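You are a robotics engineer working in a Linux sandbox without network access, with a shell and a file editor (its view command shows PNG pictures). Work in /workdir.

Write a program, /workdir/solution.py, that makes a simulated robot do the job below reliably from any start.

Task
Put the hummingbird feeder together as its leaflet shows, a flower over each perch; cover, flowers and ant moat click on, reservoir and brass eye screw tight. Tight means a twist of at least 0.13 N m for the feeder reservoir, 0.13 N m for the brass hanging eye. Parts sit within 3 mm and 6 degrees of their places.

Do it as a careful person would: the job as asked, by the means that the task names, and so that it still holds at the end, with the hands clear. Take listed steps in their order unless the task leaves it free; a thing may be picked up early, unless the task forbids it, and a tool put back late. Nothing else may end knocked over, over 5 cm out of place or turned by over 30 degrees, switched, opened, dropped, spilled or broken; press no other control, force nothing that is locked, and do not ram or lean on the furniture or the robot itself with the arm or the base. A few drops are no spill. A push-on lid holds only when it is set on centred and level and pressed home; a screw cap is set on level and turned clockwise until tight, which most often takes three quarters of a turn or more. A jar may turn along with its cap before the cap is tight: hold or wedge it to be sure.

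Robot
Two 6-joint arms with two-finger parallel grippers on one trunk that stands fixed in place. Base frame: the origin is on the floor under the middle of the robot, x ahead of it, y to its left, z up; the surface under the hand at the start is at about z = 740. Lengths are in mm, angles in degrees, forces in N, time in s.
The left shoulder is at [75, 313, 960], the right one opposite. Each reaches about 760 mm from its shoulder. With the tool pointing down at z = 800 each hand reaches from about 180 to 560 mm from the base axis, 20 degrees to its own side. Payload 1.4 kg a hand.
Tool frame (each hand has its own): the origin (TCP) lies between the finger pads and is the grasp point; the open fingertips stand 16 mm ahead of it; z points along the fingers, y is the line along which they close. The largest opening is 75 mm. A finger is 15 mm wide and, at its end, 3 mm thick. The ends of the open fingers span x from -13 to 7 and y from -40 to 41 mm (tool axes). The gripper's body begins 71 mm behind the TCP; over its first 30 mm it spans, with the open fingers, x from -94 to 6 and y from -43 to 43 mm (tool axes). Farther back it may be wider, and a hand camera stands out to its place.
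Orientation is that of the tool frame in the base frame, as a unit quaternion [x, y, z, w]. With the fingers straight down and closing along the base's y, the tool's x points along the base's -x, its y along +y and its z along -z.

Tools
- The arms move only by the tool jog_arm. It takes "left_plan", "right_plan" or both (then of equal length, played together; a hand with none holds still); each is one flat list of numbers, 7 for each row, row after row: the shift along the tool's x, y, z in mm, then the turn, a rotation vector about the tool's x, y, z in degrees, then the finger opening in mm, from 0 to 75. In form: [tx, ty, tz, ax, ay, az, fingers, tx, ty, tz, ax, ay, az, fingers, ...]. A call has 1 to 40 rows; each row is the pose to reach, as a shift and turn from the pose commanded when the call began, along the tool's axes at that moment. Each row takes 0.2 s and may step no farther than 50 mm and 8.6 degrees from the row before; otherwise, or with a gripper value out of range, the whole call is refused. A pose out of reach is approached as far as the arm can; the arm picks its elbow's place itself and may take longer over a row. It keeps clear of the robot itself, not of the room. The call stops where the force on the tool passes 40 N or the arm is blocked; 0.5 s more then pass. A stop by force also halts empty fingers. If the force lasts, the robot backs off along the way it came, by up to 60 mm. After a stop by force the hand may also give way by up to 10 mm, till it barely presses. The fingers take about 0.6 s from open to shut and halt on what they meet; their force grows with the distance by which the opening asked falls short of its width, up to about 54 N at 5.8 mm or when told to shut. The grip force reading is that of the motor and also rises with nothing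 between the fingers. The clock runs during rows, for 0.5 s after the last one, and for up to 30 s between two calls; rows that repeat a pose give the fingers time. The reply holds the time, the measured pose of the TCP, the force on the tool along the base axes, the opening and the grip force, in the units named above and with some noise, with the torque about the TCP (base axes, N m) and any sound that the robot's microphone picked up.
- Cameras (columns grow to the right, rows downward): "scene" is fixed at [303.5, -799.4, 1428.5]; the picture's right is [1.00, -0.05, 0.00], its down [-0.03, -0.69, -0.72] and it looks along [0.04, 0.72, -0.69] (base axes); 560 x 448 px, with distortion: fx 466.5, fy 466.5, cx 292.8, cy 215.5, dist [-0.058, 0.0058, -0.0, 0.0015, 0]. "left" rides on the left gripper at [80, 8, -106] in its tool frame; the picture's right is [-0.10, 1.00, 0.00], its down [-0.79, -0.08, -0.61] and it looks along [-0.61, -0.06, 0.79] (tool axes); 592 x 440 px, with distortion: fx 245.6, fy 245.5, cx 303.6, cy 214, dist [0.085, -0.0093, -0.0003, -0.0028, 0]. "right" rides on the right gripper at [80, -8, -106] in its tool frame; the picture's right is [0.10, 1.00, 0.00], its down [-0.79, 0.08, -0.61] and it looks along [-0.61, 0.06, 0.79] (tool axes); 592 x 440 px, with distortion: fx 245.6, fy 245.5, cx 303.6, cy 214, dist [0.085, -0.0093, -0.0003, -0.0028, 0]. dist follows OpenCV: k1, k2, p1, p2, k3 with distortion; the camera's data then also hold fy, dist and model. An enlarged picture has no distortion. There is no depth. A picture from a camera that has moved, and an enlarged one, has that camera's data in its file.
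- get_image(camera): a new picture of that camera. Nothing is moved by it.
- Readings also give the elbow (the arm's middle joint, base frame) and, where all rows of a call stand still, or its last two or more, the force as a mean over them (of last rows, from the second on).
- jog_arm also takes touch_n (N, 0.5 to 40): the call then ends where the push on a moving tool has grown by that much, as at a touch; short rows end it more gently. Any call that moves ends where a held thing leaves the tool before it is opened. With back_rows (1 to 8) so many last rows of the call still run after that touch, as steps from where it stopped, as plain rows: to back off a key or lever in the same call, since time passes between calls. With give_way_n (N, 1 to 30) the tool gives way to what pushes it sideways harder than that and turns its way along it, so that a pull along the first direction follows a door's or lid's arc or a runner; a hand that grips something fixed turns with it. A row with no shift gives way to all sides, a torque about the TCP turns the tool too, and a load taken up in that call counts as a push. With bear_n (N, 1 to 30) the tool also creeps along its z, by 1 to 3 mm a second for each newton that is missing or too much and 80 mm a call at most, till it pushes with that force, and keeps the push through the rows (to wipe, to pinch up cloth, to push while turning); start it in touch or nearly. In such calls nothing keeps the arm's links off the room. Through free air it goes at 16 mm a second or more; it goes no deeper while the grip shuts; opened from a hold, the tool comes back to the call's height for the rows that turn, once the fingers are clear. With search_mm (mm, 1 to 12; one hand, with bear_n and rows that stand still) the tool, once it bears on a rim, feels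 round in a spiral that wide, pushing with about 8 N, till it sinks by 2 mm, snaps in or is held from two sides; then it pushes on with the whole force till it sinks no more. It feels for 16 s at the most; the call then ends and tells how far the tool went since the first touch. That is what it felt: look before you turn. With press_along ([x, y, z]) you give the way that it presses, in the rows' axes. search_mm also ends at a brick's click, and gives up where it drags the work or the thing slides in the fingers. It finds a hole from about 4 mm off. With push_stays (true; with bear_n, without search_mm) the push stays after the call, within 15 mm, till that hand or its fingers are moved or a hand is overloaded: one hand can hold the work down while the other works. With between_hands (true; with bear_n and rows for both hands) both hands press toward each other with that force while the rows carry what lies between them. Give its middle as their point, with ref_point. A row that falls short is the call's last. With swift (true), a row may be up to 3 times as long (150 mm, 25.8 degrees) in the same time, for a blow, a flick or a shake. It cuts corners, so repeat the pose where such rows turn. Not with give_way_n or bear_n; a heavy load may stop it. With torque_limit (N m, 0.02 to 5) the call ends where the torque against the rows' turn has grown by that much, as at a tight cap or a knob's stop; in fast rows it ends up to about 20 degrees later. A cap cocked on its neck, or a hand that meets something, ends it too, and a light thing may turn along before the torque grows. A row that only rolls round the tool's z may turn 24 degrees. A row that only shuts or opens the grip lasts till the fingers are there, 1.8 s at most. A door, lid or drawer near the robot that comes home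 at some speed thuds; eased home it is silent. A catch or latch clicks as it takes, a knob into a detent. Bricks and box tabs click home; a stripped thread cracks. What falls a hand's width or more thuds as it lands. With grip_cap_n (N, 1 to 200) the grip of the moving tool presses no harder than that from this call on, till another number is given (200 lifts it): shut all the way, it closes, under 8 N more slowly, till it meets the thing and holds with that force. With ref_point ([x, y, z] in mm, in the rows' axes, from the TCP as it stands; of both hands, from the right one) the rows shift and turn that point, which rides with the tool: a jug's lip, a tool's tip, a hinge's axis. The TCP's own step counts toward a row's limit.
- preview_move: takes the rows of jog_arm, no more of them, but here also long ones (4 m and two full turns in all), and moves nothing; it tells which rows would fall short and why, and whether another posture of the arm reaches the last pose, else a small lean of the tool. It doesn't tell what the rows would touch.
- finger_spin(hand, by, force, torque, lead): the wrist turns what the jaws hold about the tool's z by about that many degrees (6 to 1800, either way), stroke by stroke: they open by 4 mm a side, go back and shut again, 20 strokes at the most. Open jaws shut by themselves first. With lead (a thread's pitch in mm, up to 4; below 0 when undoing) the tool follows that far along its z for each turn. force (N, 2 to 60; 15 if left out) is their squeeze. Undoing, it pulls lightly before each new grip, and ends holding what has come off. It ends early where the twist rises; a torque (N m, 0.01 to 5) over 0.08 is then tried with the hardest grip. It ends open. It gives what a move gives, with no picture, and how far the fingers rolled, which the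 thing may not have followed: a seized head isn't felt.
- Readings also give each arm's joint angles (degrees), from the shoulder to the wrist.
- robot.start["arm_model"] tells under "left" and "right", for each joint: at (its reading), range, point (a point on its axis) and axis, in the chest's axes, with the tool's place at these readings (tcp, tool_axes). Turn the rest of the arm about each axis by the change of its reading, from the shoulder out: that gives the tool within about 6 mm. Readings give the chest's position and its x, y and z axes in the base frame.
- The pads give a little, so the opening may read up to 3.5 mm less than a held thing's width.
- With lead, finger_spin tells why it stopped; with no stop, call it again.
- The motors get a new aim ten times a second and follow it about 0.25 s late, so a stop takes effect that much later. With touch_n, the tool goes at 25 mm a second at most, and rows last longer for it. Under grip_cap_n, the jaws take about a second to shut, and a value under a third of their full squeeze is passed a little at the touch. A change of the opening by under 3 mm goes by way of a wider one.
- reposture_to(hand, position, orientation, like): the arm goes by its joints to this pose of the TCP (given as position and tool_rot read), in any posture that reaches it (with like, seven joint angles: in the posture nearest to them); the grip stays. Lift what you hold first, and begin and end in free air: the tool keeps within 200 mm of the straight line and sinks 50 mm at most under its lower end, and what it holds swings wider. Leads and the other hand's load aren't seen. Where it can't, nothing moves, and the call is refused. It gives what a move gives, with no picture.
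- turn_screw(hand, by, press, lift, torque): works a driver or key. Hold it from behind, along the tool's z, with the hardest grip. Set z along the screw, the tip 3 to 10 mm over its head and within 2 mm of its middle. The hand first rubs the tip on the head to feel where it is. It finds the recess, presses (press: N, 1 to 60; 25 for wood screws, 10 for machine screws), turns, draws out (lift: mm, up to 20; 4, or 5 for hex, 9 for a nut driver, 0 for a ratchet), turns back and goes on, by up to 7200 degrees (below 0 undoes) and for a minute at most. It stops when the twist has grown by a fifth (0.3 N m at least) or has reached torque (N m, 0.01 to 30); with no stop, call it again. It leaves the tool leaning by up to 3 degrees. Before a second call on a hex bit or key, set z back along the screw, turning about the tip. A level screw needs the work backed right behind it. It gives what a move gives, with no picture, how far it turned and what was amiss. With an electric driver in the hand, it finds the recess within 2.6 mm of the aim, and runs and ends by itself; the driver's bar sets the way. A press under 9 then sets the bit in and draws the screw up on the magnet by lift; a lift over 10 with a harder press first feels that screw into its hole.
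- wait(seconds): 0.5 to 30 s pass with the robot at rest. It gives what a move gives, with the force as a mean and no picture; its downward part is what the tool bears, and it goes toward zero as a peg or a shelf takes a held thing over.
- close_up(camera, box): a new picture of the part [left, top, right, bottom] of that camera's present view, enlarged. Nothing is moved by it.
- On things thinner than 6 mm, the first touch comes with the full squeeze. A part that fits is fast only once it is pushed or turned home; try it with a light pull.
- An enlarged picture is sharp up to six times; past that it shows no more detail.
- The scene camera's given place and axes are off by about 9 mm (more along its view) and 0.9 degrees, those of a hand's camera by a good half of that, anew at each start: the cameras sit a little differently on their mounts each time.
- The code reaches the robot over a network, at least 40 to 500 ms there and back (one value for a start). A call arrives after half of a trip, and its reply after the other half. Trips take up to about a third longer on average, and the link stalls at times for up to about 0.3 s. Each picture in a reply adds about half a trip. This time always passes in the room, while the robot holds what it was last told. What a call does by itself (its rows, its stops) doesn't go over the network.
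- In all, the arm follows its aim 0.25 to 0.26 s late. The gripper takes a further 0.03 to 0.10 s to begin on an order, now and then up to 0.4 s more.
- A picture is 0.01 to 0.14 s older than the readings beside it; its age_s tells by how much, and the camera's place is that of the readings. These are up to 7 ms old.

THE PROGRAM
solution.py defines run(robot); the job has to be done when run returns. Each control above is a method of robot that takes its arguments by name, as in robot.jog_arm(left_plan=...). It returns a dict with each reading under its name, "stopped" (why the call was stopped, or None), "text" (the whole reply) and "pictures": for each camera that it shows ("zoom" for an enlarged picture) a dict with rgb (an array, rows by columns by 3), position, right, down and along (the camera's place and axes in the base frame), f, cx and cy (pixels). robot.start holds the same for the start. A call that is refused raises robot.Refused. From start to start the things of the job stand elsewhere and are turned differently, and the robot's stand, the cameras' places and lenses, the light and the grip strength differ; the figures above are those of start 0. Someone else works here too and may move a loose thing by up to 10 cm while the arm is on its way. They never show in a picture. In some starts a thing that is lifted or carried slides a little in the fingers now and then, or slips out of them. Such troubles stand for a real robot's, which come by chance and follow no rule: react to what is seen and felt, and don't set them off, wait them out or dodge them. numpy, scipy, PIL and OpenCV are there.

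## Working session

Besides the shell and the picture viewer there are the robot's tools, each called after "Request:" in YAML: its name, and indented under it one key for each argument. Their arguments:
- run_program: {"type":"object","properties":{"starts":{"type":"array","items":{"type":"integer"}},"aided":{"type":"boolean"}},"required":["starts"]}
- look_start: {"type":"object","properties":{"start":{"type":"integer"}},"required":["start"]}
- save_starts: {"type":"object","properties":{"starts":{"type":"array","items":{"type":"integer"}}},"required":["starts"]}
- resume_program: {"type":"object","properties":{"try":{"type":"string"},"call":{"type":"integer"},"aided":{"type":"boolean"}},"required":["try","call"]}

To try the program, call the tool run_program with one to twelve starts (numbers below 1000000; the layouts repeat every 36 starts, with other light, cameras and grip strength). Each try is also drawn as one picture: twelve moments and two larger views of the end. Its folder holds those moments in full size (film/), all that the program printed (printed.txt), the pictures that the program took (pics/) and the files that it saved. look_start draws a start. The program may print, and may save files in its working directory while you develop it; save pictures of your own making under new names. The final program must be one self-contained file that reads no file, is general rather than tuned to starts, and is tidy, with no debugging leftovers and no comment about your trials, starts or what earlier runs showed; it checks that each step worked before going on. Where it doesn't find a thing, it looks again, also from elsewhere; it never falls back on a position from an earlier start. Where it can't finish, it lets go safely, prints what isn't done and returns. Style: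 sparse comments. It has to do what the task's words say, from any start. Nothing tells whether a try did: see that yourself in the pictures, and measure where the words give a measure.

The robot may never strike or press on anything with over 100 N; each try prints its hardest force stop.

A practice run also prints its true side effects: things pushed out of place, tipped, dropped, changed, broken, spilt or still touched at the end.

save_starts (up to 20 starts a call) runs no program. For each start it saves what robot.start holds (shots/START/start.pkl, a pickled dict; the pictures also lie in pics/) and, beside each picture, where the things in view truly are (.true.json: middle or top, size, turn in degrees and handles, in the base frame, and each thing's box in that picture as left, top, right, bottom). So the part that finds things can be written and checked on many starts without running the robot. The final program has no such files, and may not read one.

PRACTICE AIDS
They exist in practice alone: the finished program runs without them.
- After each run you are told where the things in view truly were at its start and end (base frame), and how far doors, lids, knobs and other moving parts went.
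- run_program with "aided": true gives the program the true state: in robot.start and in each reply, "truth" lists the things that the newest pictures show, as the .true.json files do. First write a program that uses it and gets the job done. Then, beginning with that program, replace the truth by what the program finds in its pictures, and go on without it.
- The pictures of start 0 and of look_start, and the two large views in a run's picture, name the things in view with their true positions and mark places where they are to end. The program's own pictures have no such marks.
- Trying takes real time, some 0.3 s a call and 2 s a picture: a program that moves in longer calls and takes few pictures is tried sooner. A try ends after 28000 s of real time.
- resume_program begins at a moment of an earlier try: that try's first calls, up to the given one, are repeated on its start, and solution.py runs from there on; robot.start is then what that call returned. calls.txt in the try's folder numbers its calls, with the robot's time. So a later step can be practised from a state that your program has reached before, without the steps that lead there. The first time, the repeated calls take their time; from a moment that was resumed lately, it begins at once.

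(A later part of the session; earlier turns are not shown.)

```bash
cd /workdir && ls && wc -l src/*.py && cat src/l_job.py
```

```text
build.py
dev.sh
exp
mont.py
pics
res.sh
runs
shots
solution.py
src
start0
tmp
   102 src/a_geom.py
   121 src/b_mesh.py
   120 src/c_parts.py
   234 src/d_vision.py
    66 src/e_kin.py
   246 src/f_arm.py
   113 src/g_world.py
   285 src/h_find.py
   409 src/i_plan.py
   341 src/j_cell.py
   192 src/k_hands.py
   439 src/l_job.py
  2668 total
# ---------------------------------------------------------------- the job

# How deep a part must sink to have found its hole, the push that it may need for that, and those that take it home.
FITS = {"cover": (4, 0, (5, 10, 16)), "perch": (4, 0, (2, 5, 9)), "flower": (3.5, 8, (12, 18, 25)), "gasket": (0, 0, ()),
        "reservoir": (3, 0, ()), "moat": (3, 0, (6, 12, 18)), "eye": (2, 0, ())}
# A thread's pitch, its whole turn, the push and the twist that tighten it, and the opening between strokes.
Thread = collections.namedtuple("Thread", "pitch turn force twist opening")
THREADS = {"reservoir": Thread(3.4, 735, 14, 0.2, 75), "eye": Thread(1.1, 1065, 14, 0.18, 58)}
# Where a fingertip may press a part home: radius and height.
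PRESS_SPOTS = {"cover": (44, 12.5), "moat": (25, 34), "flower": (0, 18), "perch": (0, 13.8)}


def about(axis, angle, T, pitch=0.0):
    """T screwed about the z of a pose."""
    return axis @ pose(rot_z(angle), (0, 0, pitch * angle / 360)) @ inv(axis) @ T


class Search:
    """The errors with which a part may be seen against its hole, largest along the camera's ray, and their weights."""

    def __init__(self, ray):
        random, n = np.random.default_rng(0), 8000
        self.errors = 0.5 * random.normal(size=(n, 3)) + 1.3 * random.normal(size=(n, 1)) * unit(ray)
        self.errors *= random.choice([1, 1, 1, 2.5], (n, 1))
        self.weights = np.ones(n)

    @property
    def rise(self):
        return np.average(self.errors[:, 2], weights=self.weights)

    def aim(self):
        chance = np.histogram2d(*-self.errors[:, :2].T, 49, [(-6.125, 6.125)] * 2, weights=self.weights)[0]
        return (np.array(divmod(np.argmax(cv2.GaussianBlur(chance, (0, 0), 2.8)), 49)) - 24) / 4

    def missed(self, landed, ledge):
        """Notes where the foot came to rest, from the middle of the hole's rim. Toward a ledge it rests higher."""
        truly = landed + self.errors
        self.weights *= 1 - 0.88 * np.exp(-norm(truly[:, :2], axis=1) ** 4)
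        self.weights *= np.exp(-(truly[:, 2] + 0.4 - 4.1 * (truly @ ledge > 2.6)) ** 2 / 1.3) + 0.06


class Job(Hands):
    """The steps of the leaflet."""

    known, unease, patience = False, 0, 12

    def sight_seat(self, arm, parent, reach):
        """Sights the base and, far above it, the moat as well."""
        self.sight(arm, self.base, reach)
        if parent.kind == "moat":
            view = self.close_up(arm, parent, 10)
            found = max((fit([view], parent.shape, parent.T, wide, (wide, wide, 0.7, 0.5, 0.5, 1)) for wide in (3, 8)),
                        key=lambda found: found.score)
            DEV.fit(view, parent.shape, parent.T, found, "top")  # dev
            if found.score > 0.6:
                parent.put(shifted(parent.T, (found.T - parent.T)[:3, 3] * (1, 1, 0)), parent.parent)
            elif found.shown > 0.4 and found.score < 0.4:
                raise Trouble("the moat is not where it was")

    def land(self, arm, offset):
        """Lowers the load until it stops or is in its hole. Returns where it stopped, or None if it went in."""
        part = arm.load
        deep, force, _ = FITS[part.kind]
        DEV.path = [offset()]  # dev
        stalls = 0
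        for _ in range(5):
            before = offset()
            if before[2] > 0:
                arm.dip(before[2] + 1.5, part.foot)
            else:
                arm.glide(raised(arm.T, min(-deep - 2 - before[2], -2)), 2, rest=1)
            DEV.path.append(offset())  # dev
            stalls = (stalls + 1 + (arm.force[2] > 2.5)) * (offset()[2] > before[2] - 0.7)
            if offset()[2] < 0.5 - deep or stalls > 1:
                break
        landed = np.r_[before[:2], offset()[2]]
        if force and offset()[2] > -deep:
            arm.push(force, apply(inv(arm.T), part.foot))
            DEV.path.append(offset())  # dev
        return landed if deep and offset()[2] > 0.5 - deep else None

    def has_slid(self, arm):
        part, before, foot = arm.load, arm.load.pose, apply(inv(arm.T), arm.load.foot)
        if self.check_hold(arm) and norm(apply(inv(arm.T), part.foot) - foot) > 1.3:
            return True
        part.pose = before
        return False

    def enter(self, arm, parent, seat):
        """Starts the load into its hole. After a miss it lifts a little and lands on the likeliest spot left."""
        part, entry = arm.load, ENTRY[arm.load.kind]
        ledge = -(parent.T @ seat)[:3, 0] * (part.kind == "perch")

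        def hand_at(height, aside=(0, 0)):
            return shifted(parent.T @ seat, (*aside, entry + height)) @ inv(part.pose)

        def tip():
            return apply(inv(arm.T), part.foot)

        def offset():
            return part.foot - apply(hand_at(-search.rise), tip())

        self.travel(arm, above(arm, hand_at(6), 26))
        arm.rest(2)
        if not self.check_hold(arm):
            raise Trouble("the %s is not seen in the fingers" % part.kind)
        self.sight(arm, self.base)
        arm.glide(hand_at(5), 10, rest=1)
        arm.settle(hand_at(4.5), 1.5, tip(), tries=3)
        for attempt in range(11):
            afresh = attempt == 0 or attempt % 3 == 2 and self.has_slid(arm)
            if afresh or not self.track(arm):
                self.sight_seat(arm, parent, 3)
            if afresh:
                search = Search(part.foot - (arm.T @ arm.eye)[:3, 3])
            arm.settle(hand_at(-search.rise, search.aim()), 0.35, tip(), tries=6, rise=0)
            self.base.stay = None
            landed = self.land(arm, offset)
            DEV.say("peck", part.kind, search.aim(), "rise %.1f" % search.rise, *DEV.path, "F", arm.force)  # dev
            if landed is None:
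                return
            search.missed(landed - UP * search.rise, ledge)
            rim = max(offset()[2], 0)
            for _ in range(3):
                if offset()[2] < rim + 1.5:
                    arm.dip(offset()[2] - rim - 3, part.foot)
        arm.failures.append(arm.T)
        raise Trouble("the %s did not find its hole" % part.kind)

    def free_seats(self, kind):
        return [seat for seat in SEATS[kind][1] if all(norm((part.pose - seat)[:2, 3]) > 9 for part in self.fitted(kind))]

    def drive(self, arm, parent, seat):
        """Takes the load from the mouth of its hole to its seat, or onto its thread. Tells whether it got there."""
        part, snaps = arm.load, self.snaps
        left = THREADS[part.kind].pitch * THREADS[part.kind].turn / 360 if part.kind in THREADS else 0
        arm.glide(raised(arm.T, (parent.T @ seat - part.T)[2, 3] + left - 1), 3, rest=1)
        DEV.say("down", gap(parent.T @ seat, part.T), arm.force)  # dev
        if left:
            self.base.put(shifted(self.base.T, (part.T - parent.T @ seat)[:3, 3] * (1, 1, 0)))
            return True
        for force in FITS[part.kind][2]:
            if self.snaps <= snaps and (part.kind != "perch" or (part.T - parent.T @ seat)[2, 3] > 1.2):
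                arm.push(force, part.pose[:3, 3])
                DEV.say("push", force, gap(parent.T @ seat, part.T), arm.force, self.snaps - snaps)  # dev
                arm.push(0, (0, 0, 0), 2)
        if self.snaps > snaps:
            return True
        seen = self.check_hold(arm)
        self.sight_seat(arm, parent, 4)
        miss = gap(parent.T @ seat, part.T)
        DEV.say("home?", seen, miss)  # dev
        return seen and norm(miss[:2]) < 4.5 and miss[2] < 4 and norm(miss[3:5]) < 10

    def fit_part(self, kind):
        """Takes a loose part of a kind, puts it on a free seat and checks that it sits there."""
        if not self.loose(kind):
            raise Trouble("no loose %s is in sight" % kind)
        tries = {part: sum(norm(part.middle - spot) < 25 for spot in self.tried) for part in self.loose(kind)}
        part = min(tries, key=lambda part: norm(part.middle - self.base.middle) + 1000 * tries[part])
        self.tried.append(part.middle)
        self.make_room(part, 35 if tries[part] % 2 else -3)
        parent = next(thing for thing in self.things if thing.kind == SEATS[kind][0])
        seats = [seat @ pose(rot_z(a)) for seat in self.free_seats(kind) for a in range(0, 360, TURN_STEPS[kind])]
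        DEV.say("=====", kind)  # dev
        arm, goal = self.fetch(part, raised(parent.T @ np.array(seats), ENTRY[kind] * (kind == "gasket")))
        seat = min(seats, key=lambda seat: norm(gap(parent.T @ seat, goal)))
        snaps = self.snaps
        for tries_left in (2, 1, 0):
            self.enter(arm, parent, seat)
            if kind == "gasket" or self.snaps > snaps or self.drive(arm, parent, seat) or not tries_left:
                break
            there = arm.T
            arm.glide(above(arm, there, 22), 5, rest=1)
            if self.snaps > snaps:
                arm.glide(there, 5, rest=1)
                break
        arm.load = None
        part.parent, part.hand, part.pose = parent, None, seat
        part.firm = kind in ("perch", "gasket") or kind in PRESS_SPOTS and self.snaps > snaps
        if kind in THREADS:
            return self.tighten(part, arm)
        if kind == "cover":
            self.seat_cover(part, COVER_LEAD)
        self.let_go(arm, {"cover": 20, "moat": 18}.get(kind, 10))
        self.withdraw(arm)
        self.check_fit(arm, part)

    def check_fit(self, arm, part):
        arm.rest(1, 75)
        if part.kind == "cover":
            self.measure_cover(arm)
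        else:
            self.sight(arm, self.base)
        if self.shows(self.close_up(arm, part, 10), part) is False:
            arm.failures.append(backed(arm.T, -55))
            part.put(part.T)
            part.firm = part.examined = False
            with contextlib.suppress(Trouble):
                self.locate(arm, part, 40)
            raise Trouble("the %s is not on its seat" % part.kind)

    def press(self, part):
        """Presses a part with the shut fingertips; tells whether it clicked."""
        radius, height = PRESS_SPOTS[part.kind]
        spots = [pose(rot_z(a)) @ pose(rot_y(lean) @ rot_z(yaw) @ DOWN, (radius, 0, height)) @ pose(p=(0, 0, -16))
                 for a in range(45, 360, 90) for lean in range(0, 41, 10) for yaw in range(0, 360, 30)]
        poses = part.T @ np.array(spots)
        options = [(cost, arm, [backed(T, 6), backed(T, 40)])
                   for arm in self.arms for cost, T in zip(working_strain(arm, poses, 40), poses)]
        arm, (near, far) = easiest(options, 2, self.things, 3)
        spot, snaps, tip = inv(part.T) @ backed(near, -6), self.snaps, (0, 0, 16)
        arm.failures.append(near)
        self.travel(arm, far, 40)
        arm.rest(2, 40)
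        self.sight(arm, self.base)
        arm.grip(0)
        arm.glide(backed(part.T @ spot, 6), 12, rest=1)
        arm.settle(backed(part.T @ spot, 6), 1.5, tip, tries=2)
        arm.glide(backed(part.T @ spot, -2), 2.5, rest=1)
        for force in (6, 12, 20):
            if self.snaps <= snaps:
                arm.push(force, tip)
        DEV.say("pressed", part.kind, gap(part.T @ spot, arm.T), arm.force, self.snaps - snaps)  # dev
        arm.push(0, tip, 2)
        arm.glide(backed(arm.T, 40), 15, rest=1)
        self.base.stay, part.firm, part.pressed = None, True, True
        return self.snaps > snaps

    def secure(self):
        """Presses home whatever was heard to come loose."""
        for part in self.fitted("cover") + self.fitted("moat") + self.fitted("cover") + self.fitted("flower"):
            if self.popped:
                with contextlib.suppress(Stuck):
                    self.press(part)
        self.popped = 0

    def span(self, arm, axis, T):
        """How far an arm can turn clockwise about an axis from a pose."""
        poses = np.array([about(axis, -a, T) for a in range(0, 271, 10)])
        others = [thing for thing in self.things if thing.root is not self.base]
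        fair = (arm.angles(poses)[1] > 3) & (np.abs(np.diff(arm.angles(poses[[0, *range(28)]])[0][:, 5])) < 40)
        count = np.argmin(np.r_[fair, False])
        while count > 1 and room(poses[:count:2], 60, others) < 12:
            count -= 2
        return 10 * (count - 1)

    def turning_hold(self, part, arm):
        """The hold from above that lets a hand, rather this one, turn a threaded part farthest: span, arm and grasp."""
        width, spans = min(grasp.width for grasp in grasps(part.kind)), []
        for leans in ((-10,), (-20, 0), (-30, 10)):
            if max([span for span, _, _ in spans], default=0) < 50:
                spans += [(self.span(hand, part.T, part.T @ grasp.T), hand, grasp) for hand in self.arms
                          for grasp in grasps(part.kind) if grasp.lean in leans and grasp.width == width and not grasp.cost]
        spans = [entry for entry in spans if entry[0] >= 20]
        if not spans:
            raise Stuck("no hand can turn the %s here" % part.kind)
        return max(spans, key=lambda entry: entry[0] + 100 * (entry[1] is arm)
                   - 10 * min(strain(entry[1], (part.T @ entry[2].T)[None])[0], 30))

    def regrip(self, part, arm):
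        """Takes a threaded part from above, as far back as the wrist goes. Without an arm at it, one comes first."""
        span, hand, grasp = self.turning_hold(part, arm)
        opening, there, swung = THREADS[part.kind].opening, part.T @ grasp.T, False
        hand.failures.append(there)
        if hand is arm:
            now = arm.T
            turn = (heading(there[:, 1]) - heading(now[:, 1])) % 360
            for by in (turn, turn - 360):
                way = [between(about(part.T, by * k, now), about(part.T, by * (k - 1), there), k)
                       for k in np.linspace(0, 1, int(abs(by) / 8) + 8)[1:]]
                q, spare = arm.angles(np.array(way))
                if not swung and spare.min() > 2 and np.abs(np.diff(q, axis=0)).max() < 30:
                    swung = arm.follow(way, rest=1)
        if not swung:
            if arm:
                self.withdraw(arm)
            self.travel(hand, way_out(hand, there, opening, self.things), opening)
            hand.rest(3, opening)
            self.sight_seat(hand, part.parent, 4)
            hand.glide(part.T @ grasp.T, 12, rest=1)
        self.sight_seat(hand, part.parent, 3)
        hand.settle(part.T @ grasp.T, 1.0, tries=3)
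        hand.grip(0)
        DEV.say("regrip", part.kind, "span", span, "width %.1f of %.1f" % (hand.width, grasp.width), bool(swung))  # dev
        if abs(hand.width + 0.8 - grasp.width) > 4:
            raise Trouble("the %s is not between the fingers" % part.kind)
        hand.failures.pop()
        return hand

    def stroke(self, arm, part, most, pace, force):
        """Bears down on a threaded part and turns it clockwise; tells how far, and whether the twist stopped it."""
        pitch, twist = THREADS[part.kind].pitch, THREADS[part.kind].twist
        axis, tip = part.T, apply(inv(arm.T), part.T[:3, 3])
        arm.push(force, tip)
        start = arm.T
        angles = np.arange(pace, min(self.span(arm, axis, start), most) + 1, pace)
        stopped = len(angles) and arm.follow([about(axis, -a, start, pitch) for a in angles], rest=1, force=force,
                                             tip=tip, torque_limit=twist)["stopped"]
        turned = (heading(start[:, 1]) - heading(arm.T[:, 1]) + 30) % 360 - 30
        DEV.say("stroke", part.kind, "%.0f of %s" % (turned, angles[-1:]), bool(stopped), arm.force, arm.torque)  # dev
        part.pose = part.pose @ pose(rot_z(-turned))
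        part.turned += turned
        self.base.stay = None
        return turned, bool(stopped)

    def straighten_cover(self, arm, eye):
        """By the tight eye in the fingers, eases the cover loose, turns it back and clicks it on again."""
        start, tip = arm.T, apply(inv(arm.T), eye.T[:3, 3])
        for aside in (2, -2, 4, -4):
            if not self.popped:
                arm.push(14, tip)
                arm.follow([shifted(arm.T, aside * unit(start[:3, 1] * (1, 1, 0)))], rest=2, force=14, tip=tip)
                DEV.say("pry", aside, gap(start, arm.T), arm.force, self.popped)  # dev
        arm.push(0, tip, 2)
        arm.glide(raised(start, 3), 1, rest=1)
        for _ in range(4):
            self.base.stay = None
            turn = self.measure_cover(arm)
            if not self.popped or abs(turn) < 1.2:
                break
            arm.follow([about(eye.T, -a, arm.T) for a in np.linspace(0, turn, int(abs(turn) / 2) + 3)[1:]], rest=2)
        arm.glide(raised(arm.T, start[2, 3] - arm.T[2, 3] - 1), 1.5, rest=1)
        for force in (4, 8):
            if self.popped:
                arm.push(force, tip)
        arm.push(0, tip, 2)
        DEV.say("straightened", self.popped)  # dev

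    def tighten(self, part, arm=None):
        """Screws a part home stroke by stroke, until the twist keeps stopping the hand.

        While the thread runs freely the hand is light, so as not to lever the cover off, and it only nudges the eye round.
        For the rest of the way it bears down, so that the table keeps the base from turning.
        """
        arm, thread, stops = arm or self.regrip(part, None), THREADS[part.kind], 0
        for _ in range(24):
            free = thread.turn - 60 - part.turned
            loosely = free > 15 and part.turned > 60 and arm.width < 10
            if loosely:
                arm.grip(arm.width + 5)
            if free < 15 or self.stroke(arm, part, free, 7, 0 if loosely else 2)[1] and not loosely:
                force, stopped = thread.force + np.clip(-free / 30 - 5, 0, 10), True
                while stopped and not part.firm:
                    turned, stopped = self.stroke(arm, part, 130, 3 if stops == 0 else 2, force)
                    stops = stopped * (1 + stops * (turned < 12))
                    part.firm = stops >= (2 if part.turned > thread.turn - 25 else 5)
            arm.push(0, (0, 0, 0), 2)
            held = part.T
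            self.sight(arm, self.base, 8)
            part.put(pose(held[:3, :3], part.T[:3, 3]), part.parent)
            if part.firm and part.kind == "eye" and abs(self.measure_cover(arm)) > 2.2:
                self.straighten_cover(arm, part)
            arm.grip(thread.opening)
            DEV.say("turned %.0f" % part.turned, part.firm)  # dev
            if part.firm or self.popped:
                return self.withdraw(arm)
            arm = self.regrip(part, arm)
        raise Trouble("the %s does not come tight" % part.kind)

    def undone(self):
        """The kinds of parts that are not all firmly in place, in the leaflet's order."""
        return [kind for kind in ORDER if sum(part.firm for part in self.fitted(kind)) < COUNTS[kind]]

    def arrange(self, kind):
        """Moves the feeder if the next parts are better fitted with it elsewhere."""
        early, late = self.loose("cover", "perch", "flower"), self.loose("gasket", "reservoir", "moat", "eye")
        seats, unease, self.unease = self.free_seats("perch"), self.unease, 0
        if kind not in ("cover", "perch", "flower"):
            if unease > 1 or not self.fitted("reservoir"):
                self.move_base(15, lambda poses: screwing_costs(self.arms, poses, late), unease * bool(self.fitted("reservoir")))
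        elif unease or kind != "flower":
            self.move_base(90 if len(seats) in (0, 4) else 360, lambda poses: trimming_costs(self.arms, poses, early, seats)
                           + np.minimum(screwing_costs(self.arms, poses, late), DETOUR + 4), unease)

    def step(self):
        """Does the next thing that is to be done."""
        if self.popped:
            return self.secure()
        kind = self.undone()[0]
        self.arrange(kind)
        for part in self.fitted(kind):
            if not part.firm:
                return self.tighten(part) if kind in THREADS else self.press(part)
        self.fit_part(kind)

    def clear_hands(self):
        """Sets down what is held, opens the fingers and takes the arm away."""
        arm = self.working
        if arm is not None:
            if arm.load is not None:
                with contextlib.suppress(Blocked):
                    arm.push(0, (0, 0, 0), 2)
                    arm.glide(above(arm, arm.T, 30), 10)
                self.set_aside(arm)
            else:
                if arm.opening < 2:
                    self.let_go(arm, 18)
                with contextlib.suppress(Blocked):
                    self.withdraw(arm)
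            self.park(arm)

    def inspect(self):
        """Looks the finished feeder over from two sides."""
        turns = []
        for side in (-75, 75):
            arm = self.visit(self.arms, apply(self.base.T, (0, 0, 60)), 330, side)
            self.audit(arm)
            turns.append(self.measure_cover(arm))
        DEV.say("final cover", turns)  # dev
        if abs(np.mean(turns)) > 3.3 and not self.undone():
            self.fitted("eye")[0].firm = False
            raise Trouble("the flowers are not over the perches")

    def assemble(self):
        troubles = 0
        while troubles < self.patience:
            try:
                if not self.known:
                    self.clear_hands()
                    self.survey()
                    self.known = True
                while self.popped or self.undone():
                    self.step()
                    DEV.save(self)  # dev
                self.inspect()
                if not self.undone():
                    break
            except Trouble as trouble:
                print("Starting over from a new look:", trouble)
                DEV.trouble(self, trouble)  # dev
                troubles, self.known, self.unease = troubles + 1, False, 12 if isinstance(trouble, Stuck) else 0.1
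        with contextlib.suppress(Trouble):
            self.clear_hands()
        print("Not done: " + ", ".join(self.undone()) if self.undone() else "The feeder is assembled.")


def run(robot):
    Job(robot).assemble()
```

```bash
cd /workdir && cat src/j_cell.py src/k_hands.py
```

```text
# ---------------------------------------------------------------- looking

# The places of the tool from which an arm surveys its half of the table: x, y and lean.
SURVEY = ((400, 300, 5), (260, 440, 0), (500, 440, 20), (500, 170, 20), (260, 150, 0))


class Cell:
    """The robot and what it knows of the things on the table."""

    def __init__(self, robot):
        self.robot = robot
        self.arms = [Arm(self.call, hand, robot.start) for hand in HANDS]
        self.base, self.table = Thing("base", pose(p=(0, 0, -TABLE))), None
        self.things = [Thing("robot", pose(p=(0, 0, TABLE))), self.base]
        self.stays, self.blanks, self.tried, self.working = [], [], [], None
        self.snaps = self.popped = self.surveys = 0

    def loose(self, *kinds):
        return [thing for thing in self.things if thing.kind in kinds and thing.parent is None]

    def fitted(self, *kinds):
        return [thing for thing in self.things if thing.kind in kinds and thing.parent is not None]

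    def call(self, name, **arguments):
        try:
            reply = getattr(self.robot, name)(**arguments)
        except self.robot.Refused as refusal:
            raise Refusal("%s was refused: %s" % (name, refusal))
        DEV.log(name, arguments, reply)  # dev
        for sound in re.findall("snap|pop", str(reply.get("heard"))):
            change = 1 if sound == "snap" else -1
            self.snaps, self.popped = self.snaps + change, max(self.popped - change, 0)
        for arm in self.arms if "left_position" in reply else ():
            arm.read(reply)
            if arm.load is not None and arm.width < min(arm.held_width - 2.5, 0.7 * arm.held_width):
                part, arm.load, arm.lost = arm.load, None, True
                part.put(raised(part.T, TABLE - part.T[2, 3]))
                raise Trouble("the %s slipped out of the fingers" % part.kind)
        return reply

    def travel(self, arm, T, opening=75):
        """Takes an arm to a pose through free air, once the other is out of the way; empty fingers are to open this wide."""
        if self.working not in (None, arm):
            self.park(self.working)
        self.working = arm
        goal, spare = arm.angles(T)
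        if spare < 1.5:
            arm.failures.append(T)
            raise Blocked("out of the %s arm's reach" % arm.hand)
        if opening < arm.opening - 3:
            arm.grip(opening)
        elif arm.load is None and room([T], arm.opening, self.things) < min(room([T], opening, self.things), 14) - 2:
            self.travel(arm, above(arm, T, 70), arm.opening)
            arm.grip(opening)
        for q in route(arm, goal, self.things):
            arm.jump(q)

    def park(self, arm):
        options = [(k, arm, [pose(DOWN, (x, y * arm.side, 990))]) for k, (x, y) in enumerate(((280, 480), (190, 560)))]
        self.travel(arm, easiest(options, 75, self.things, 25)[1][0])
        self.working = None

    def visit(self, arms, point, distance, turn=0.0):
        """Brings a camera to rest at a distance from a point."""
        arm, T = viewpoint(arms, point, distance, self.things, turn)
        self.travel(arm, T)
        arm.rest(3, 75)
        return arm

    def close_up(self, arm, thing, spare):
        """An enlarged picture of a part, with the other parts nearby noted as hiding it."""
        view = arm.close_up(apply(thing.T, thing.shape.shell), spare)
        self.screen(view, thing)
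        return view

    def others(self, thing):
        """All things but this one; the base and its cover count as one."""
        return [other for other in self.things if other is not thing
                and not ({thing.kind, other.kind} == {"base", "cover"} and thing.root is other.root)]

    def screen(self, view, thing):
        for other in self.others(thing):
            if other.shape and norm(other.middle - thing.middle) < 230:
                view.hide(other.shape, other.T, 1.5)

    def sight(self, arm, thing, reach=4.0):
        """Corrects the place of a part that is about where it is believed to be; otherwise looks around for it."""
        view = self.close_up(arm, thing, 8 + reach)
        found = fit([view], thing.shape, first_guess(view, thing.shape, thing.T), reach, (8, 8, 3, 1.5, 1.5, 8))
        DEV.fit(view, thing.shape, thing.T, found, thing.kind)  # dev
        if found.score > (0.68 if thing is self.base else 0.6):
            self.note(view, thing, found)
        elif thing is not self.base or found.shown > 0.05 or not self.fitted("moat"):
            try:
                return self.locate(arm, thing, 45)
            except Trouble:
                if thing is not self.base or found.shown > 0.35 or found.score < 0.25:
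                    raise
        return view

    def track(self, arm):
        """Follows the base if it has slid a little since it was last seen. Tells whether it could."""
        base = self.base
        view = self.close_up(arm, base, 11)
        seen = base.T @ base.bias
        found = fit([view], base.shape, seen, 3, (4, 4, 0.02, 0.02, 0.02, 4))
        DEV.fit(view, base.shape, seen, found, "track")  # dev
        if found.score > 0.62:
            base.put(found.T @ inv(base.bias))
        return found.score > 0.62

    def base_fits(self, view, spare):
        """Fits of the base by the colours of all that is on it, with their worth."""
        base = self.base
        members = [(part.shape, inv(base.T) @ part.T) for part in [base] + self.fitted("perch", "flower", "moat")]
        T = best_cover(view, members, base.T, spare)
        fits = [fit([view], base.shape, T, reach, (12, 12, 18, 5, 5, 10), 9) for reach in (3, 10)]
        DEV.say("  guess base", gap(base.T, T), [round(found.score, 2) for found in fits])  # dev
        return [(found.score * min(1, found.shown / 0.25) + 0.45, found) for found in fits]

    def part_fits(self, view, thing, spare):
        """Fits of a part to its edges nearby and to the patches of its colour, with their worth."""
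        shape, valid = thing.shape, unhidden(view, self.things)
        rivals = [other for other in self.loose(*SHAPES) if alike(other, thing)]
        patches = blobs(view, shape.colour, unhidden(view, self.things, shape.colour))
        valid = np.any([valid] + patches, 0)

        def is_own(T):
            return min(rivals, key=lambda other: norm(other.middle - apply(T, shape.middle))) is thing

        guesses, results = [], []
        for blob in patches:
            matches = match_blob(view, blob, valid, shape, rests_at(view, blob, thing.kind, self.things))
            by_rest = {round(T[2, 3]): (overlap, T) for overlap, T in matches[::-1] if overlap > 0.3}
            guesses += [(overlap, T) for overlap, T in by_rest.values() if is_own(T)]
        starts = [(T, 3 + shape.radius / 9) for _, T in sorted(guesses, key=lambda guess: -guess[0])[:5]]
        for T, reach in starts + [(best_edges(view, shape, thing.T, min(spare, 30)), 2.5)]:
            tilt = 8 if shape.radius < 35 else 4
            found = fit([view], shape, T, reach, (12, 12, 2 + shape.radius / 8, tilt, tilt, 10), 9)
            drawn = (view.silhouette(shape, found.T) > 0) & valid
            overlap = max([(drawn & blob).sum() / (drawn | blob).sum() for blob in patches] + [0.5 * (shape.colour == "clear")])
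            low = lowest(shape, found.T)
            afloat = max(-low if self.is_propped(thing, found.T) else abs(low), 4) - 4
            DEV.say("  guess", "z %.1f -> score %.2f overlap %.2f low %.1f" % (T[2, 3] - TABLE, found.score, overlap, low))  # dev
            if is_own(found.T):
                results.append((found.score * min(1, found.shown / 0.3) + overlap - afloat / 20, found))
        return results

    def is_propped(self, thing, T):
        """Whether a part at this pose may rest on something other than the table."""
        points = apply(T, thing.shape.shell)
        return any(other.distance(points).min() < 5 for other in self.others(thing) if other.kind != "robot")

    def locate(self, arm, thing, spare):
        """Finds anew how a loose part lies, within spare of where it is believed to be."""
        view = self.close_up(arm, thing, spare)
        results = self.base_fits(view, spare) if thing is self.base else self.part_fits(view, thing, spare)
        worth, found = max(results, key=lambda result: result[0], default=(0, Fit(thing.T)))
        DEV.fit(view, thing.shape, thing.T, found, "locate " + thing.kind)  # dev
        if worth < 1.05:
            raise Trouble("the %s is not where it was" % thing.kind)
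        if thing.kind == "cover":
            found.T = turned_to_holes(view, found.T)
        found.T = nearest_turn(thing.kind, found.T, thing.T)
        thing.stay = thing.stay if self.table is None else None
        self.note(view, thing, found)
        return view

    def note(self, view, thing, found):
        """Takes a fit as a part's place and, if it stands level, learns the arm's errors from it."""
        level = thing.kind != "perch" and found.T[2, 2] > 0.975
        if level and thing.kind in ("base", "cover", "moat") and found.score > 0.75 and found.shown > 0.4:
            if thing.stay is None:
                thing.stay = Stay(thing.kind, found.T)
                self.stays = self.stays[:1] + self.stays[1:][-14:] + [thing.stay]
            thing.stay.add(view, found)
            calibrate(self.arms, self.stays, 3 if self.table is None else 1)
            before, view.T = view.T, view.arm.camera(view.bent)
            found.T = view.T @ inv(before) @ found.T
        rest = levelled(found.T) if level else found.T
        low = lowest(thing.shape, rest)
        on_table = thing is self.base or abs(low) < 4 and not (low > 0 and self.is_propped(thing, rest))
        thing.put(found.blend(raised(rest, -low), (99, 99, 0.6 if on_table else 99, *[0.25 if level else 9] * 2, 99)))
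        thing.examined, thing.bias = True, inv(thing.T) @ found.T

    def examine(self, thing):
        """Goes to look at a loose part and at those right beside it."""
        for _ in range(3):
            expected, turn = thing.middle, (0, -50, 50)[(self.surveys - 1 + thing.looks) % 3]
            self.blanks.append(Thing(thing.kind, thing.T))
            arm = self.visit(self.arms, expected, 150 + 1.2 * thing.shape.radius, turn)
            self.locate(arm, thing, 40)
            self.blanks.pop()
            if norm(thing.middle - expected) < 25:
                break
        for other in self.loose(*SHAPES):
            if not other.examined and thing.distance(other.middle) < other.shape.radius + 30:
                with contextlib.suppress(Trouble):
                    self.locate(arm, other, 25)
        return arm

    def tour(self):
        """Pictures of the whole table; each tour takes them from other places than the last."""
        views, aside = [], (0, 1, -1)[self.surveys % 3]
        self.surveys += 1
        for arm in sorted(self.arms, key=lambda arm: arm is not self.working):
            for x, y, lean in SURVEY:
                T = pose(rot_y(-lean) @ rot_z(25 * aside) @ DOWN, (x, y * arm.side - 35 * aside, 980))
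                if room([T], 75, self.things) > 20 and arm.angles(T)[1] > 2:
                    with contextlib.suppress(Blocked):
                        self.travel(arm, T)
                        arm.rest(2, 75)
                        if arm.mount is arm.given_mount:
                            find_mount(arm)
                        views.append(arm.picture())
        return views

    def find_base(self, views):
        base, guesses = self.base, [(1, self.base.T)] * (self.table is not None)
        for view in views:
            valid = unhidden(view, self.loose("leaflet"))
            for blob in blobs(view, "red", valid):
                for overlap, T in match_blob(view, blob, valid, base.shape, resting_poses("base"))[:1]:
                    if overlap > (0.3 if self.fitted("cover") else 0.45):
                        found = fit([view], base.shape, T, 14, (25, 25, 25, 6, 6, 10))
                        guesses.append((overlap * found.score ** 2 * found.shown ** 0.5, T))
        DEV.say("base guesses", [(round(w, 2), T[:2, 3].round()) for w, T in sorted(guesses, key=lambda g: -g[0])])  # dev
        for _, T in sorted(guesses, key=lambda guess: -guess[0])[:4]:
            base.put(nearest_turn("base", T, base.T))
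            base.stay = None
            with contextlib.suppress(Trouble):
                arm = self.visit(self.arms, base.middle, 300)
                self.locate(arm, base, 50)
                return arm
        raise Trouble("the base is not to be seen")

    def tune(self):
        """Learns the errors of both arms by looking at the base from several sides."""
        for arm in sorted(self.arms, key=lambda arm: arm is not self.working):
            for distance, turn in ((240, 80), (240, -80), (320, 20), (210, 0)):
                with contextlib.suppress(Trouble):
                    self.locate(self.visit([arm], self.base.middle, distance, turn), self.base, 40)
            DEV.say("errors", arm.hand, arm.errors)  # dev

    def find_loose(self, views, kinds, table, earlier):
        """Replaces the loose parts of these kinds, and the furniture, by what the views show or was seen earlier."""
        self.things = [thing for thing in self.things if thing.kind == "robot" or thing.root is self.base] + table.things
        found = detect(views, kinds, self.things, table)
        for old in earlier:
            same = [entry for entry in found if alike(entry[1], old) and norm(entry[1].middle - old.middle) < 22]
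            found = [entry for entry in found if entry not in same]
            found.append((0.06 + sum(weight for weight, _ in same), Thing(old.kind, old.T)))
        for kind in kinds:
            ranked = [(weight * 0.3 ** sum(blank.kind == kind and norm(blank.middle - thing.middle) < 25
                                           for blank in self.blanks), thing) for weight, thing in found if thing.kind == kind]
            ranked.sort(key=lambda entry: -entry[0])
            DEV.say("found", kind, [(round(w, 2), t.middle.round()) for w, t in ranked[:COUNTS[kind] + 1]])  # dev
            self.things += [thing for _, thing in ranked[:COUNTS[kind] - len(self.fitted(kind))]]

    def survey(self):
        """Finds everything anew."""
        if self.surveys == 0:
            for arm in self.arms:
                arm.balance = colour_balance(arm.lens)
                self.park(arm)
        views, earlier = self.tour(), [part for part in self.loose(*ORDER) if part.examined]
        self.find_loose(views, ["reservoir"], Table(views), earlier)
        arm = self.find_base(views)
        if self.table is None:
            self.tune()
        else:
            self.audit(arm)
        for view in views:
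            view.T = view.arm.camera(view.bent)
        self.table = Table(views)
        self.find_loose(views, [kind for kind in ORDER if len(self.fitted(kind)) < COUNTS[kind]], self.table, earlier)
        DEV.survey(self)  # dev

    def shows(self, view, part):
        """Whether a part is seen at its place; None if that is hidden or unclear. A perch askew is noted for pressing."""
        view.unhide()
        self.screen(view, part)
        shown, share = presence(view, part.shape, part.T, view.open)
        if part.kind == "reservoir" or part.kind == "perch" and share > 0.2:
            found = fit([view], part.shape, first_guess(view, part.shape, part.T), 3, (3, 3, 3, 3, 3, 3))
            DEV.fit(view, part.shape, part.T, found, "seated " + part.kind)  # dev
            shown, share = found.shown / 2, found.score - 0.12
            if part.kind == "perch" and found.shown > 0.3 and (found.score < 0.85 or gap(part.T, found.T)[2] > 4.2):
                part.firm = part.pressed
        DEV.say("  shows", part.kind, "%.2f %.2f" % (shown, share))  # dev
        return None if shown < 0.15 or 0.35 < share < 0.5 else bool(share > 0.4)

    def audit(self, arm):
        """Looks which seats of the feeder are taken, and corrects what is believed. Firm parts get a second chance."""
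        self.sight(arm, self.base, 8)
        view = arm.close_up(apply(self.base.T, np.vstack([circle(110, 20), circle(30, 225)])))
        for kind in ORDER[1:]:
            for parent, seat in itertools.product([self.base] if kind == "perch" else self.fitted(SEATS[kind][0]),
                                                  SEATS[kind][1]):
                known = [part for part in self.fitted(kind) if norm((part.pose - seat)[:2, 3]) < 9]
                part = known[0] if known else Thing(kind, seat)
                part.parent = parent
                covered_up = any(other.parent is part for other in self.things) or kind == "gasket" and self.fitted("reservoir")
                seen = None if covered_up else self.shows(view, part)
                if seen and not known:
                    part.firm = kind == "gasket"
                    self.things.append(part)
                part.misses = 0 if seen else part.misses + (seen is False)
                if known and part.misses > part.firm:
                    self.things.remove(part)

    def turn_of(self, view, parts):
        """How far a ring of parts on the feeder is turned from where it is believed to be."""
        T, ring = self.base.T, joined([(part.shape, inv(self.base.T) @ part.T) for part in parts])
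        found = fit([view], ring, best_cover(view, [(ring, np.eye(4))], T, 5), 2, (3, 3, 1, 0.5, 0.5, 4))
        DEV.fit(view, ring, T, found, "ring " + parts[0].kind)  # dev
        return gap(T, found.T)[5]

    def measure_cover(self, arm):
        """Finds how far the cover is turned on the base, by its flowers and the perches or else by its holes."""
        cover, flowers = self.fitted("cover")[0], self.fitted("flower")
        view = self.sight(arm, self.base)
        view.unhide()
        if flowers:
            view = arm.close_up(apply(self.base.T, circle(110, 20)))
            for part in self.fitted("reservoir", "moat"):
                view.hide(part.shape, part.T, 1.5)
            turn = self.turn_of(view, flowers)
            view.hide(cover.shape, cover.T, 1.0)
            turn -= self.turn_of(view, self.fitted("perch"))
        else:
            found = fit([view], cover.shape, turned_to_holes(view, cover.T), 1.5, (0.3, 0.3, 0.3, 0.2, 0.2, 2))
            DEV.fit(view, cover.shape, cover.T, found, "holes")  # dev
            turn = gap(cover.T, found.T)[5]
        self.seat_cover(cover, wrap(heading(cover.pose[:, 0]) + turn, 90))
        DEV.say("cover turn %.1f" % heading(cover.pose[:, 0]))  # dev
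        return heading(cover.pose[:, 0])

    def seat_cover(self, cover, turn):
        cover.parent, cover.hand, cover.pose = self.base, None, pose(rot_z(turn), SEATS["cover"][1][0][:3, 3])
        self.base.shape = joined([(SHAPES["base"], np.eye(4)), (cover.shape, cover.pose)])
# ---------------------------------------------------------------- handling

# By how much a part may turn about its own axis as the fingers close on it.
TWISTS = {"base": (8, 16, 28), "flower": (10, 25), "perch": (15, 30, 60)}


class Hands(Cell):
    """Taking, carrying and setting down."""

    def check_hold(self, arm):
        """Finds how the load sits in the fingers, also if it has slid or swung."""
        part = arm.load
        view = self.close_up(arm, part, 14)
        view.T = arm.eye
        slack = (2, 1, 1.5, 2, 4, 2)
        best = fit([view], part.shape, first_guess(view, part.shape, part.pose), 3, slack)
        if best.score < 0.68:
            down = unit(-arm.T[2, :3] * (1, 0, 1))
            starts = [shifted(part.pose, by * down) for by in (-9, -4.5, 4.5, 9, 13.5, 18)]
            starts += [shifted(part.pose, by * np.cross(down, (0, 1, 0))) for by in (-5, 5)]
            starts += [pose(rot_y(turn)) @ part.pose for turn in (-36, -24, -12, 12, 24, 36)]
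            starts += [part.pose @ pose(rot_z(side * turn)) for turn in TWISTS.get(part.kind, ()) for side in (-1, 1)]
            other = max((fit([view], part.shape, first_guess(view, part.shape, T), 4, slack) for T in starts),
                        key=lambda found: found.score)
            DEV.say("  hold %.2f, other %.2f" % (best.score, other.score), gap(part.pose, other.T))  # dev
            best = other if other.score > max(best.score + 0.15, 0.62) else best
        if part.kind == "cover":
            best.T = turned_to_holes(view, best.T)
        DEV.fit(view, part.shape, part.pose, best, "held " + part.kind)  # dev
        if best.score > 0.52:
            part.pose = best.T
        return best.score > 0.52 or part is self.base and best.shown < 0.1

    def take(self, part, plan):
        """From just behind a grasp, closes on a part and lifts it."""
        arm, grasp = plan.arm, plan.grasp
        stand_off = np.clip(22 - apply(inv(grasp.T), part.shape.shell)[:, 2].min(), 12, 45)
        at = part.T @ grasp.T
        arm.failures.append(at)
        arm.glide(backed(at, stand_off), rest=1)
        arm.settle(backed(at, stand_off), 2.0, tries=2)
        self.sight(arm, part)
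        if norm(gap(at, part.T @ grasp.T)) > 8:
            self.withdraw(arm)
            return False
        at = part.T @ grasp.T
        arm.glide(at, 8)
        if arm.settle(at, 1.2, tries=4, rise=1.0) > 4.5:
            DEV.say("did not arrive", gap(arm.T, at))  # dev
            part.examined = False
            self.withdraw(arm)
            return False
        DEV.say("at grasp", gap(arm.T, at))  # dev
        DEV.fit(self.close_up(arm, part, 14), part.shape, part.T, Fit(part.T), "at", True)  # dev
        arm.grip(0)
        DEV.say("gripped %.1f of %.1f" % (arm.width, grasp.width))  # dev
        part.examined, part.stay = False, None
        if abs(arm.width + 0.8 - grasp.width) > 3.5 or arm.width < 1.5:
            arm.grip(plan.opening)
            self.withdraw(arm)
            return False
        part.sources.append(part.T)
        part.put(part.T, hand=arm)
        part.pose[1, 3] -= apply(part.pose, grasp.T[:3, 3])[1]
        arm.load, arm.held_width = part, arm.width
        arm.glide(above(arm, arm.T, 45), 15, rest=1)
        if self.check_hold(arm):
            arm.failures.pop()
            return True
        arm.glide(raised(at, 4), 8, rest=1)
        self.let_go(arm, 14)
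        self.withdraw(arm)
        return False

    def withdraw(self, arm):
        arm.glide(way_out(arm, arm.T, max(arm.width, 0), self.things), 15, rest=1)

    def let_go(self, arm, extra=10):
        """Opens the fingers, with no push left in the arm."""
        part = arm.load
        arm.push(0, (0, 0, 0), 2)
        if part is not None:
            part.put(part.T)
        arm.load = None
        arm.grip(arm.width + extra)

    def set_down(self, arm, goal):
        part = arm.load
        self.travel(arm, above(arm, goal @ inv(part.pose), 35))
        arm.rest(2)
        self.check_hold(arm)
        there = goal @ inv(part.pose)
        arm.glide(raised(there, 6), 10, rest=1)
        arm.settle(raised(there, 6), 2.0, tries=2)
        arm.glide(raised(arm.T, there[2, 3] - arm.T[2, 3] - 2), 2.5, rest=1)
        DEV.say("set down", part.kind, goal[:2, 3].round(), gap(goal, part.T), arm.force)  # dev
        self.let_go(arm, 14)
        part.examined, part.stay = False, None
        self.withdraw(arm)

    def stops(self, part, every_rest=False, taboo=()):
        taboo = list(taboo) + [self.base.T] * (part is not self.base)
        return stopovers(part, free_spots(self.table, part, self.things, taboo), every_rest)

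    def plan(self, part, goals):
        """The next move that brings a part toward one of its goals, and the stops if it ends at one."""
        best, via = choose(self.arms, part, goals, self.things), None
        for every_rest in (False, True):
            if best is None or best.cost > DETOUR + 2 and not every_rest:
                stops, falls = self.stops(part, every_rest)
                costs = remaining_costs(self.arms, part, stops, falls, goals, self.things)
                costs += sum(6 * nearness(stops[falls], T) for T in part.sources + [part.T])
                detour = choose(self.arms, part, stops, self.things, costs, best.cost if best else np.inf)
                if detour is not None:
                    best, via = detour, (stops, 2 * costs)
        if best is None:
            raise Stuck("no way was found to take the %s" % part.kind)
        DEV.plan(part, best, via)  # dev
        return best, via

    def fetch(self, part, goals):
        """Takes a part, by way of the table if need be. Returns the arm and the goal that it is held for."""
        for _ in range(7):
            if not part.examined:
                self.examine(part)
            plan, via = self.plan(part, goals)
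            arm, planned = plan.arm, part.T
            try:
                self.travel(arm, backed(planned @ plan.grasp.T, 55), plan.opening)
            except Blocked:
                arm.failures.append(backed(planned @ plan.grasp.T, 40))
                continue
            arm.rest(3, plan.opening)
            self.sight(arm, part)
            change = gap(planned @ plan.grasp.T, part.T @ plan.grasp.T)
            if norm(change[:3]) > 12 or norm(change[3:]) > 15 or strain(arm, (part.T @ plan.grasp.T)[None]) == np.inf:
                continue
            if self.take(part, plan):
                goal = None if via else best_goal(arm, goals, self.things, need=0.8 if part.kind == "perch" else -0.5)
                if goal is not None:
                    return arm, goal
                self.set_aside(arm, via)
            else:
                part.looks += 1
        raise Trouble("the %s could not be taken" % part.kind)

    def set_aside(self, arm, via=None):
        """Sets the load down on the table, at one of the stops given if it can."""
        part = arm.load
        goal = None
        for drop in (0, 4) * bool(via):
            goal = best_goal(arm, raised(via[0], drop), self.things, via[1]) if goal is None else goal
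        for drop, every_rest in itertools.product((0, 4, 9), (False, True)):
            if goal is None:
                stops = raised(self.stops(part, every_rest)[0], drop)
                goal = best_goal(arm, stops, self.things, norm(stops[:, :3, 3] - part.middle, axis=1) / 150)
        self.set_down(arm, raised(part.sources[-1], 4) if goal is None else goal)

    def make_room(self, part, spare):
        """Sets aside the part that lies nearest to another, if that is within spare. The tall reservoir needs more room."""
        shell = apply(part.T, part.shape.shell)
        gaps = {other: other.distance(shell).min() - 14 * (other.kind == "reservoir")
                for other in self.loose(*ORDER) if other is not part}
        if min(gaps.values(), default=spare) < spare:
            other = min(gaps, key=gaps.get)
            DEV.say("make room", other.kind, gaps[other])  # dev
            self.set_down(*self.fetch(other, self.stops(other, taboo=[part.T])[0]))

    def move_base(self, period, cost_of, unease=0.0):
        """Brings the base to the place that costs least, clearing that first.

        Its turn there matters up to a period. To stay costs unease more.
        """
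        base = self.base
        if cost_of(base.T[None])[0] + unease < DETOUR + 2:
            return
        places = work_places(self.table, base, self.things, range(0, period, max(15, period // 12)))
        costs = cost_of(np.array([T for T, _, _ in places])) + [crowding for _, crowding, _ in places]
        costs[0] += unease
        for k in np.argsort(costs)[:25]:
            T, _, blocking = places[k]
            if k == 0 or costs[k] == np.inf:
                break
            goals = np.array([T @ pose(rot_z(a)) for a in range(0, 360, period)])
            if choose(self.arms, base, goals, [thing for thing in self.things if thing not in blocking], 0.0):
                DEV.say("move base", T[:2, 3], "%.1f for %.1f" % (costs[k], costs[0]), [b.kind for b in blocking])  # dev
                for part in blocking:
                    self.set_down(*self.fetch(part, self.stops(part, taboo=[T])[0]))
                self.set_down(*self.fetch(base, goals))
                self.examine(base)
                return
        DEV.say("base stays %.1f" % costs[0])  # dev
```

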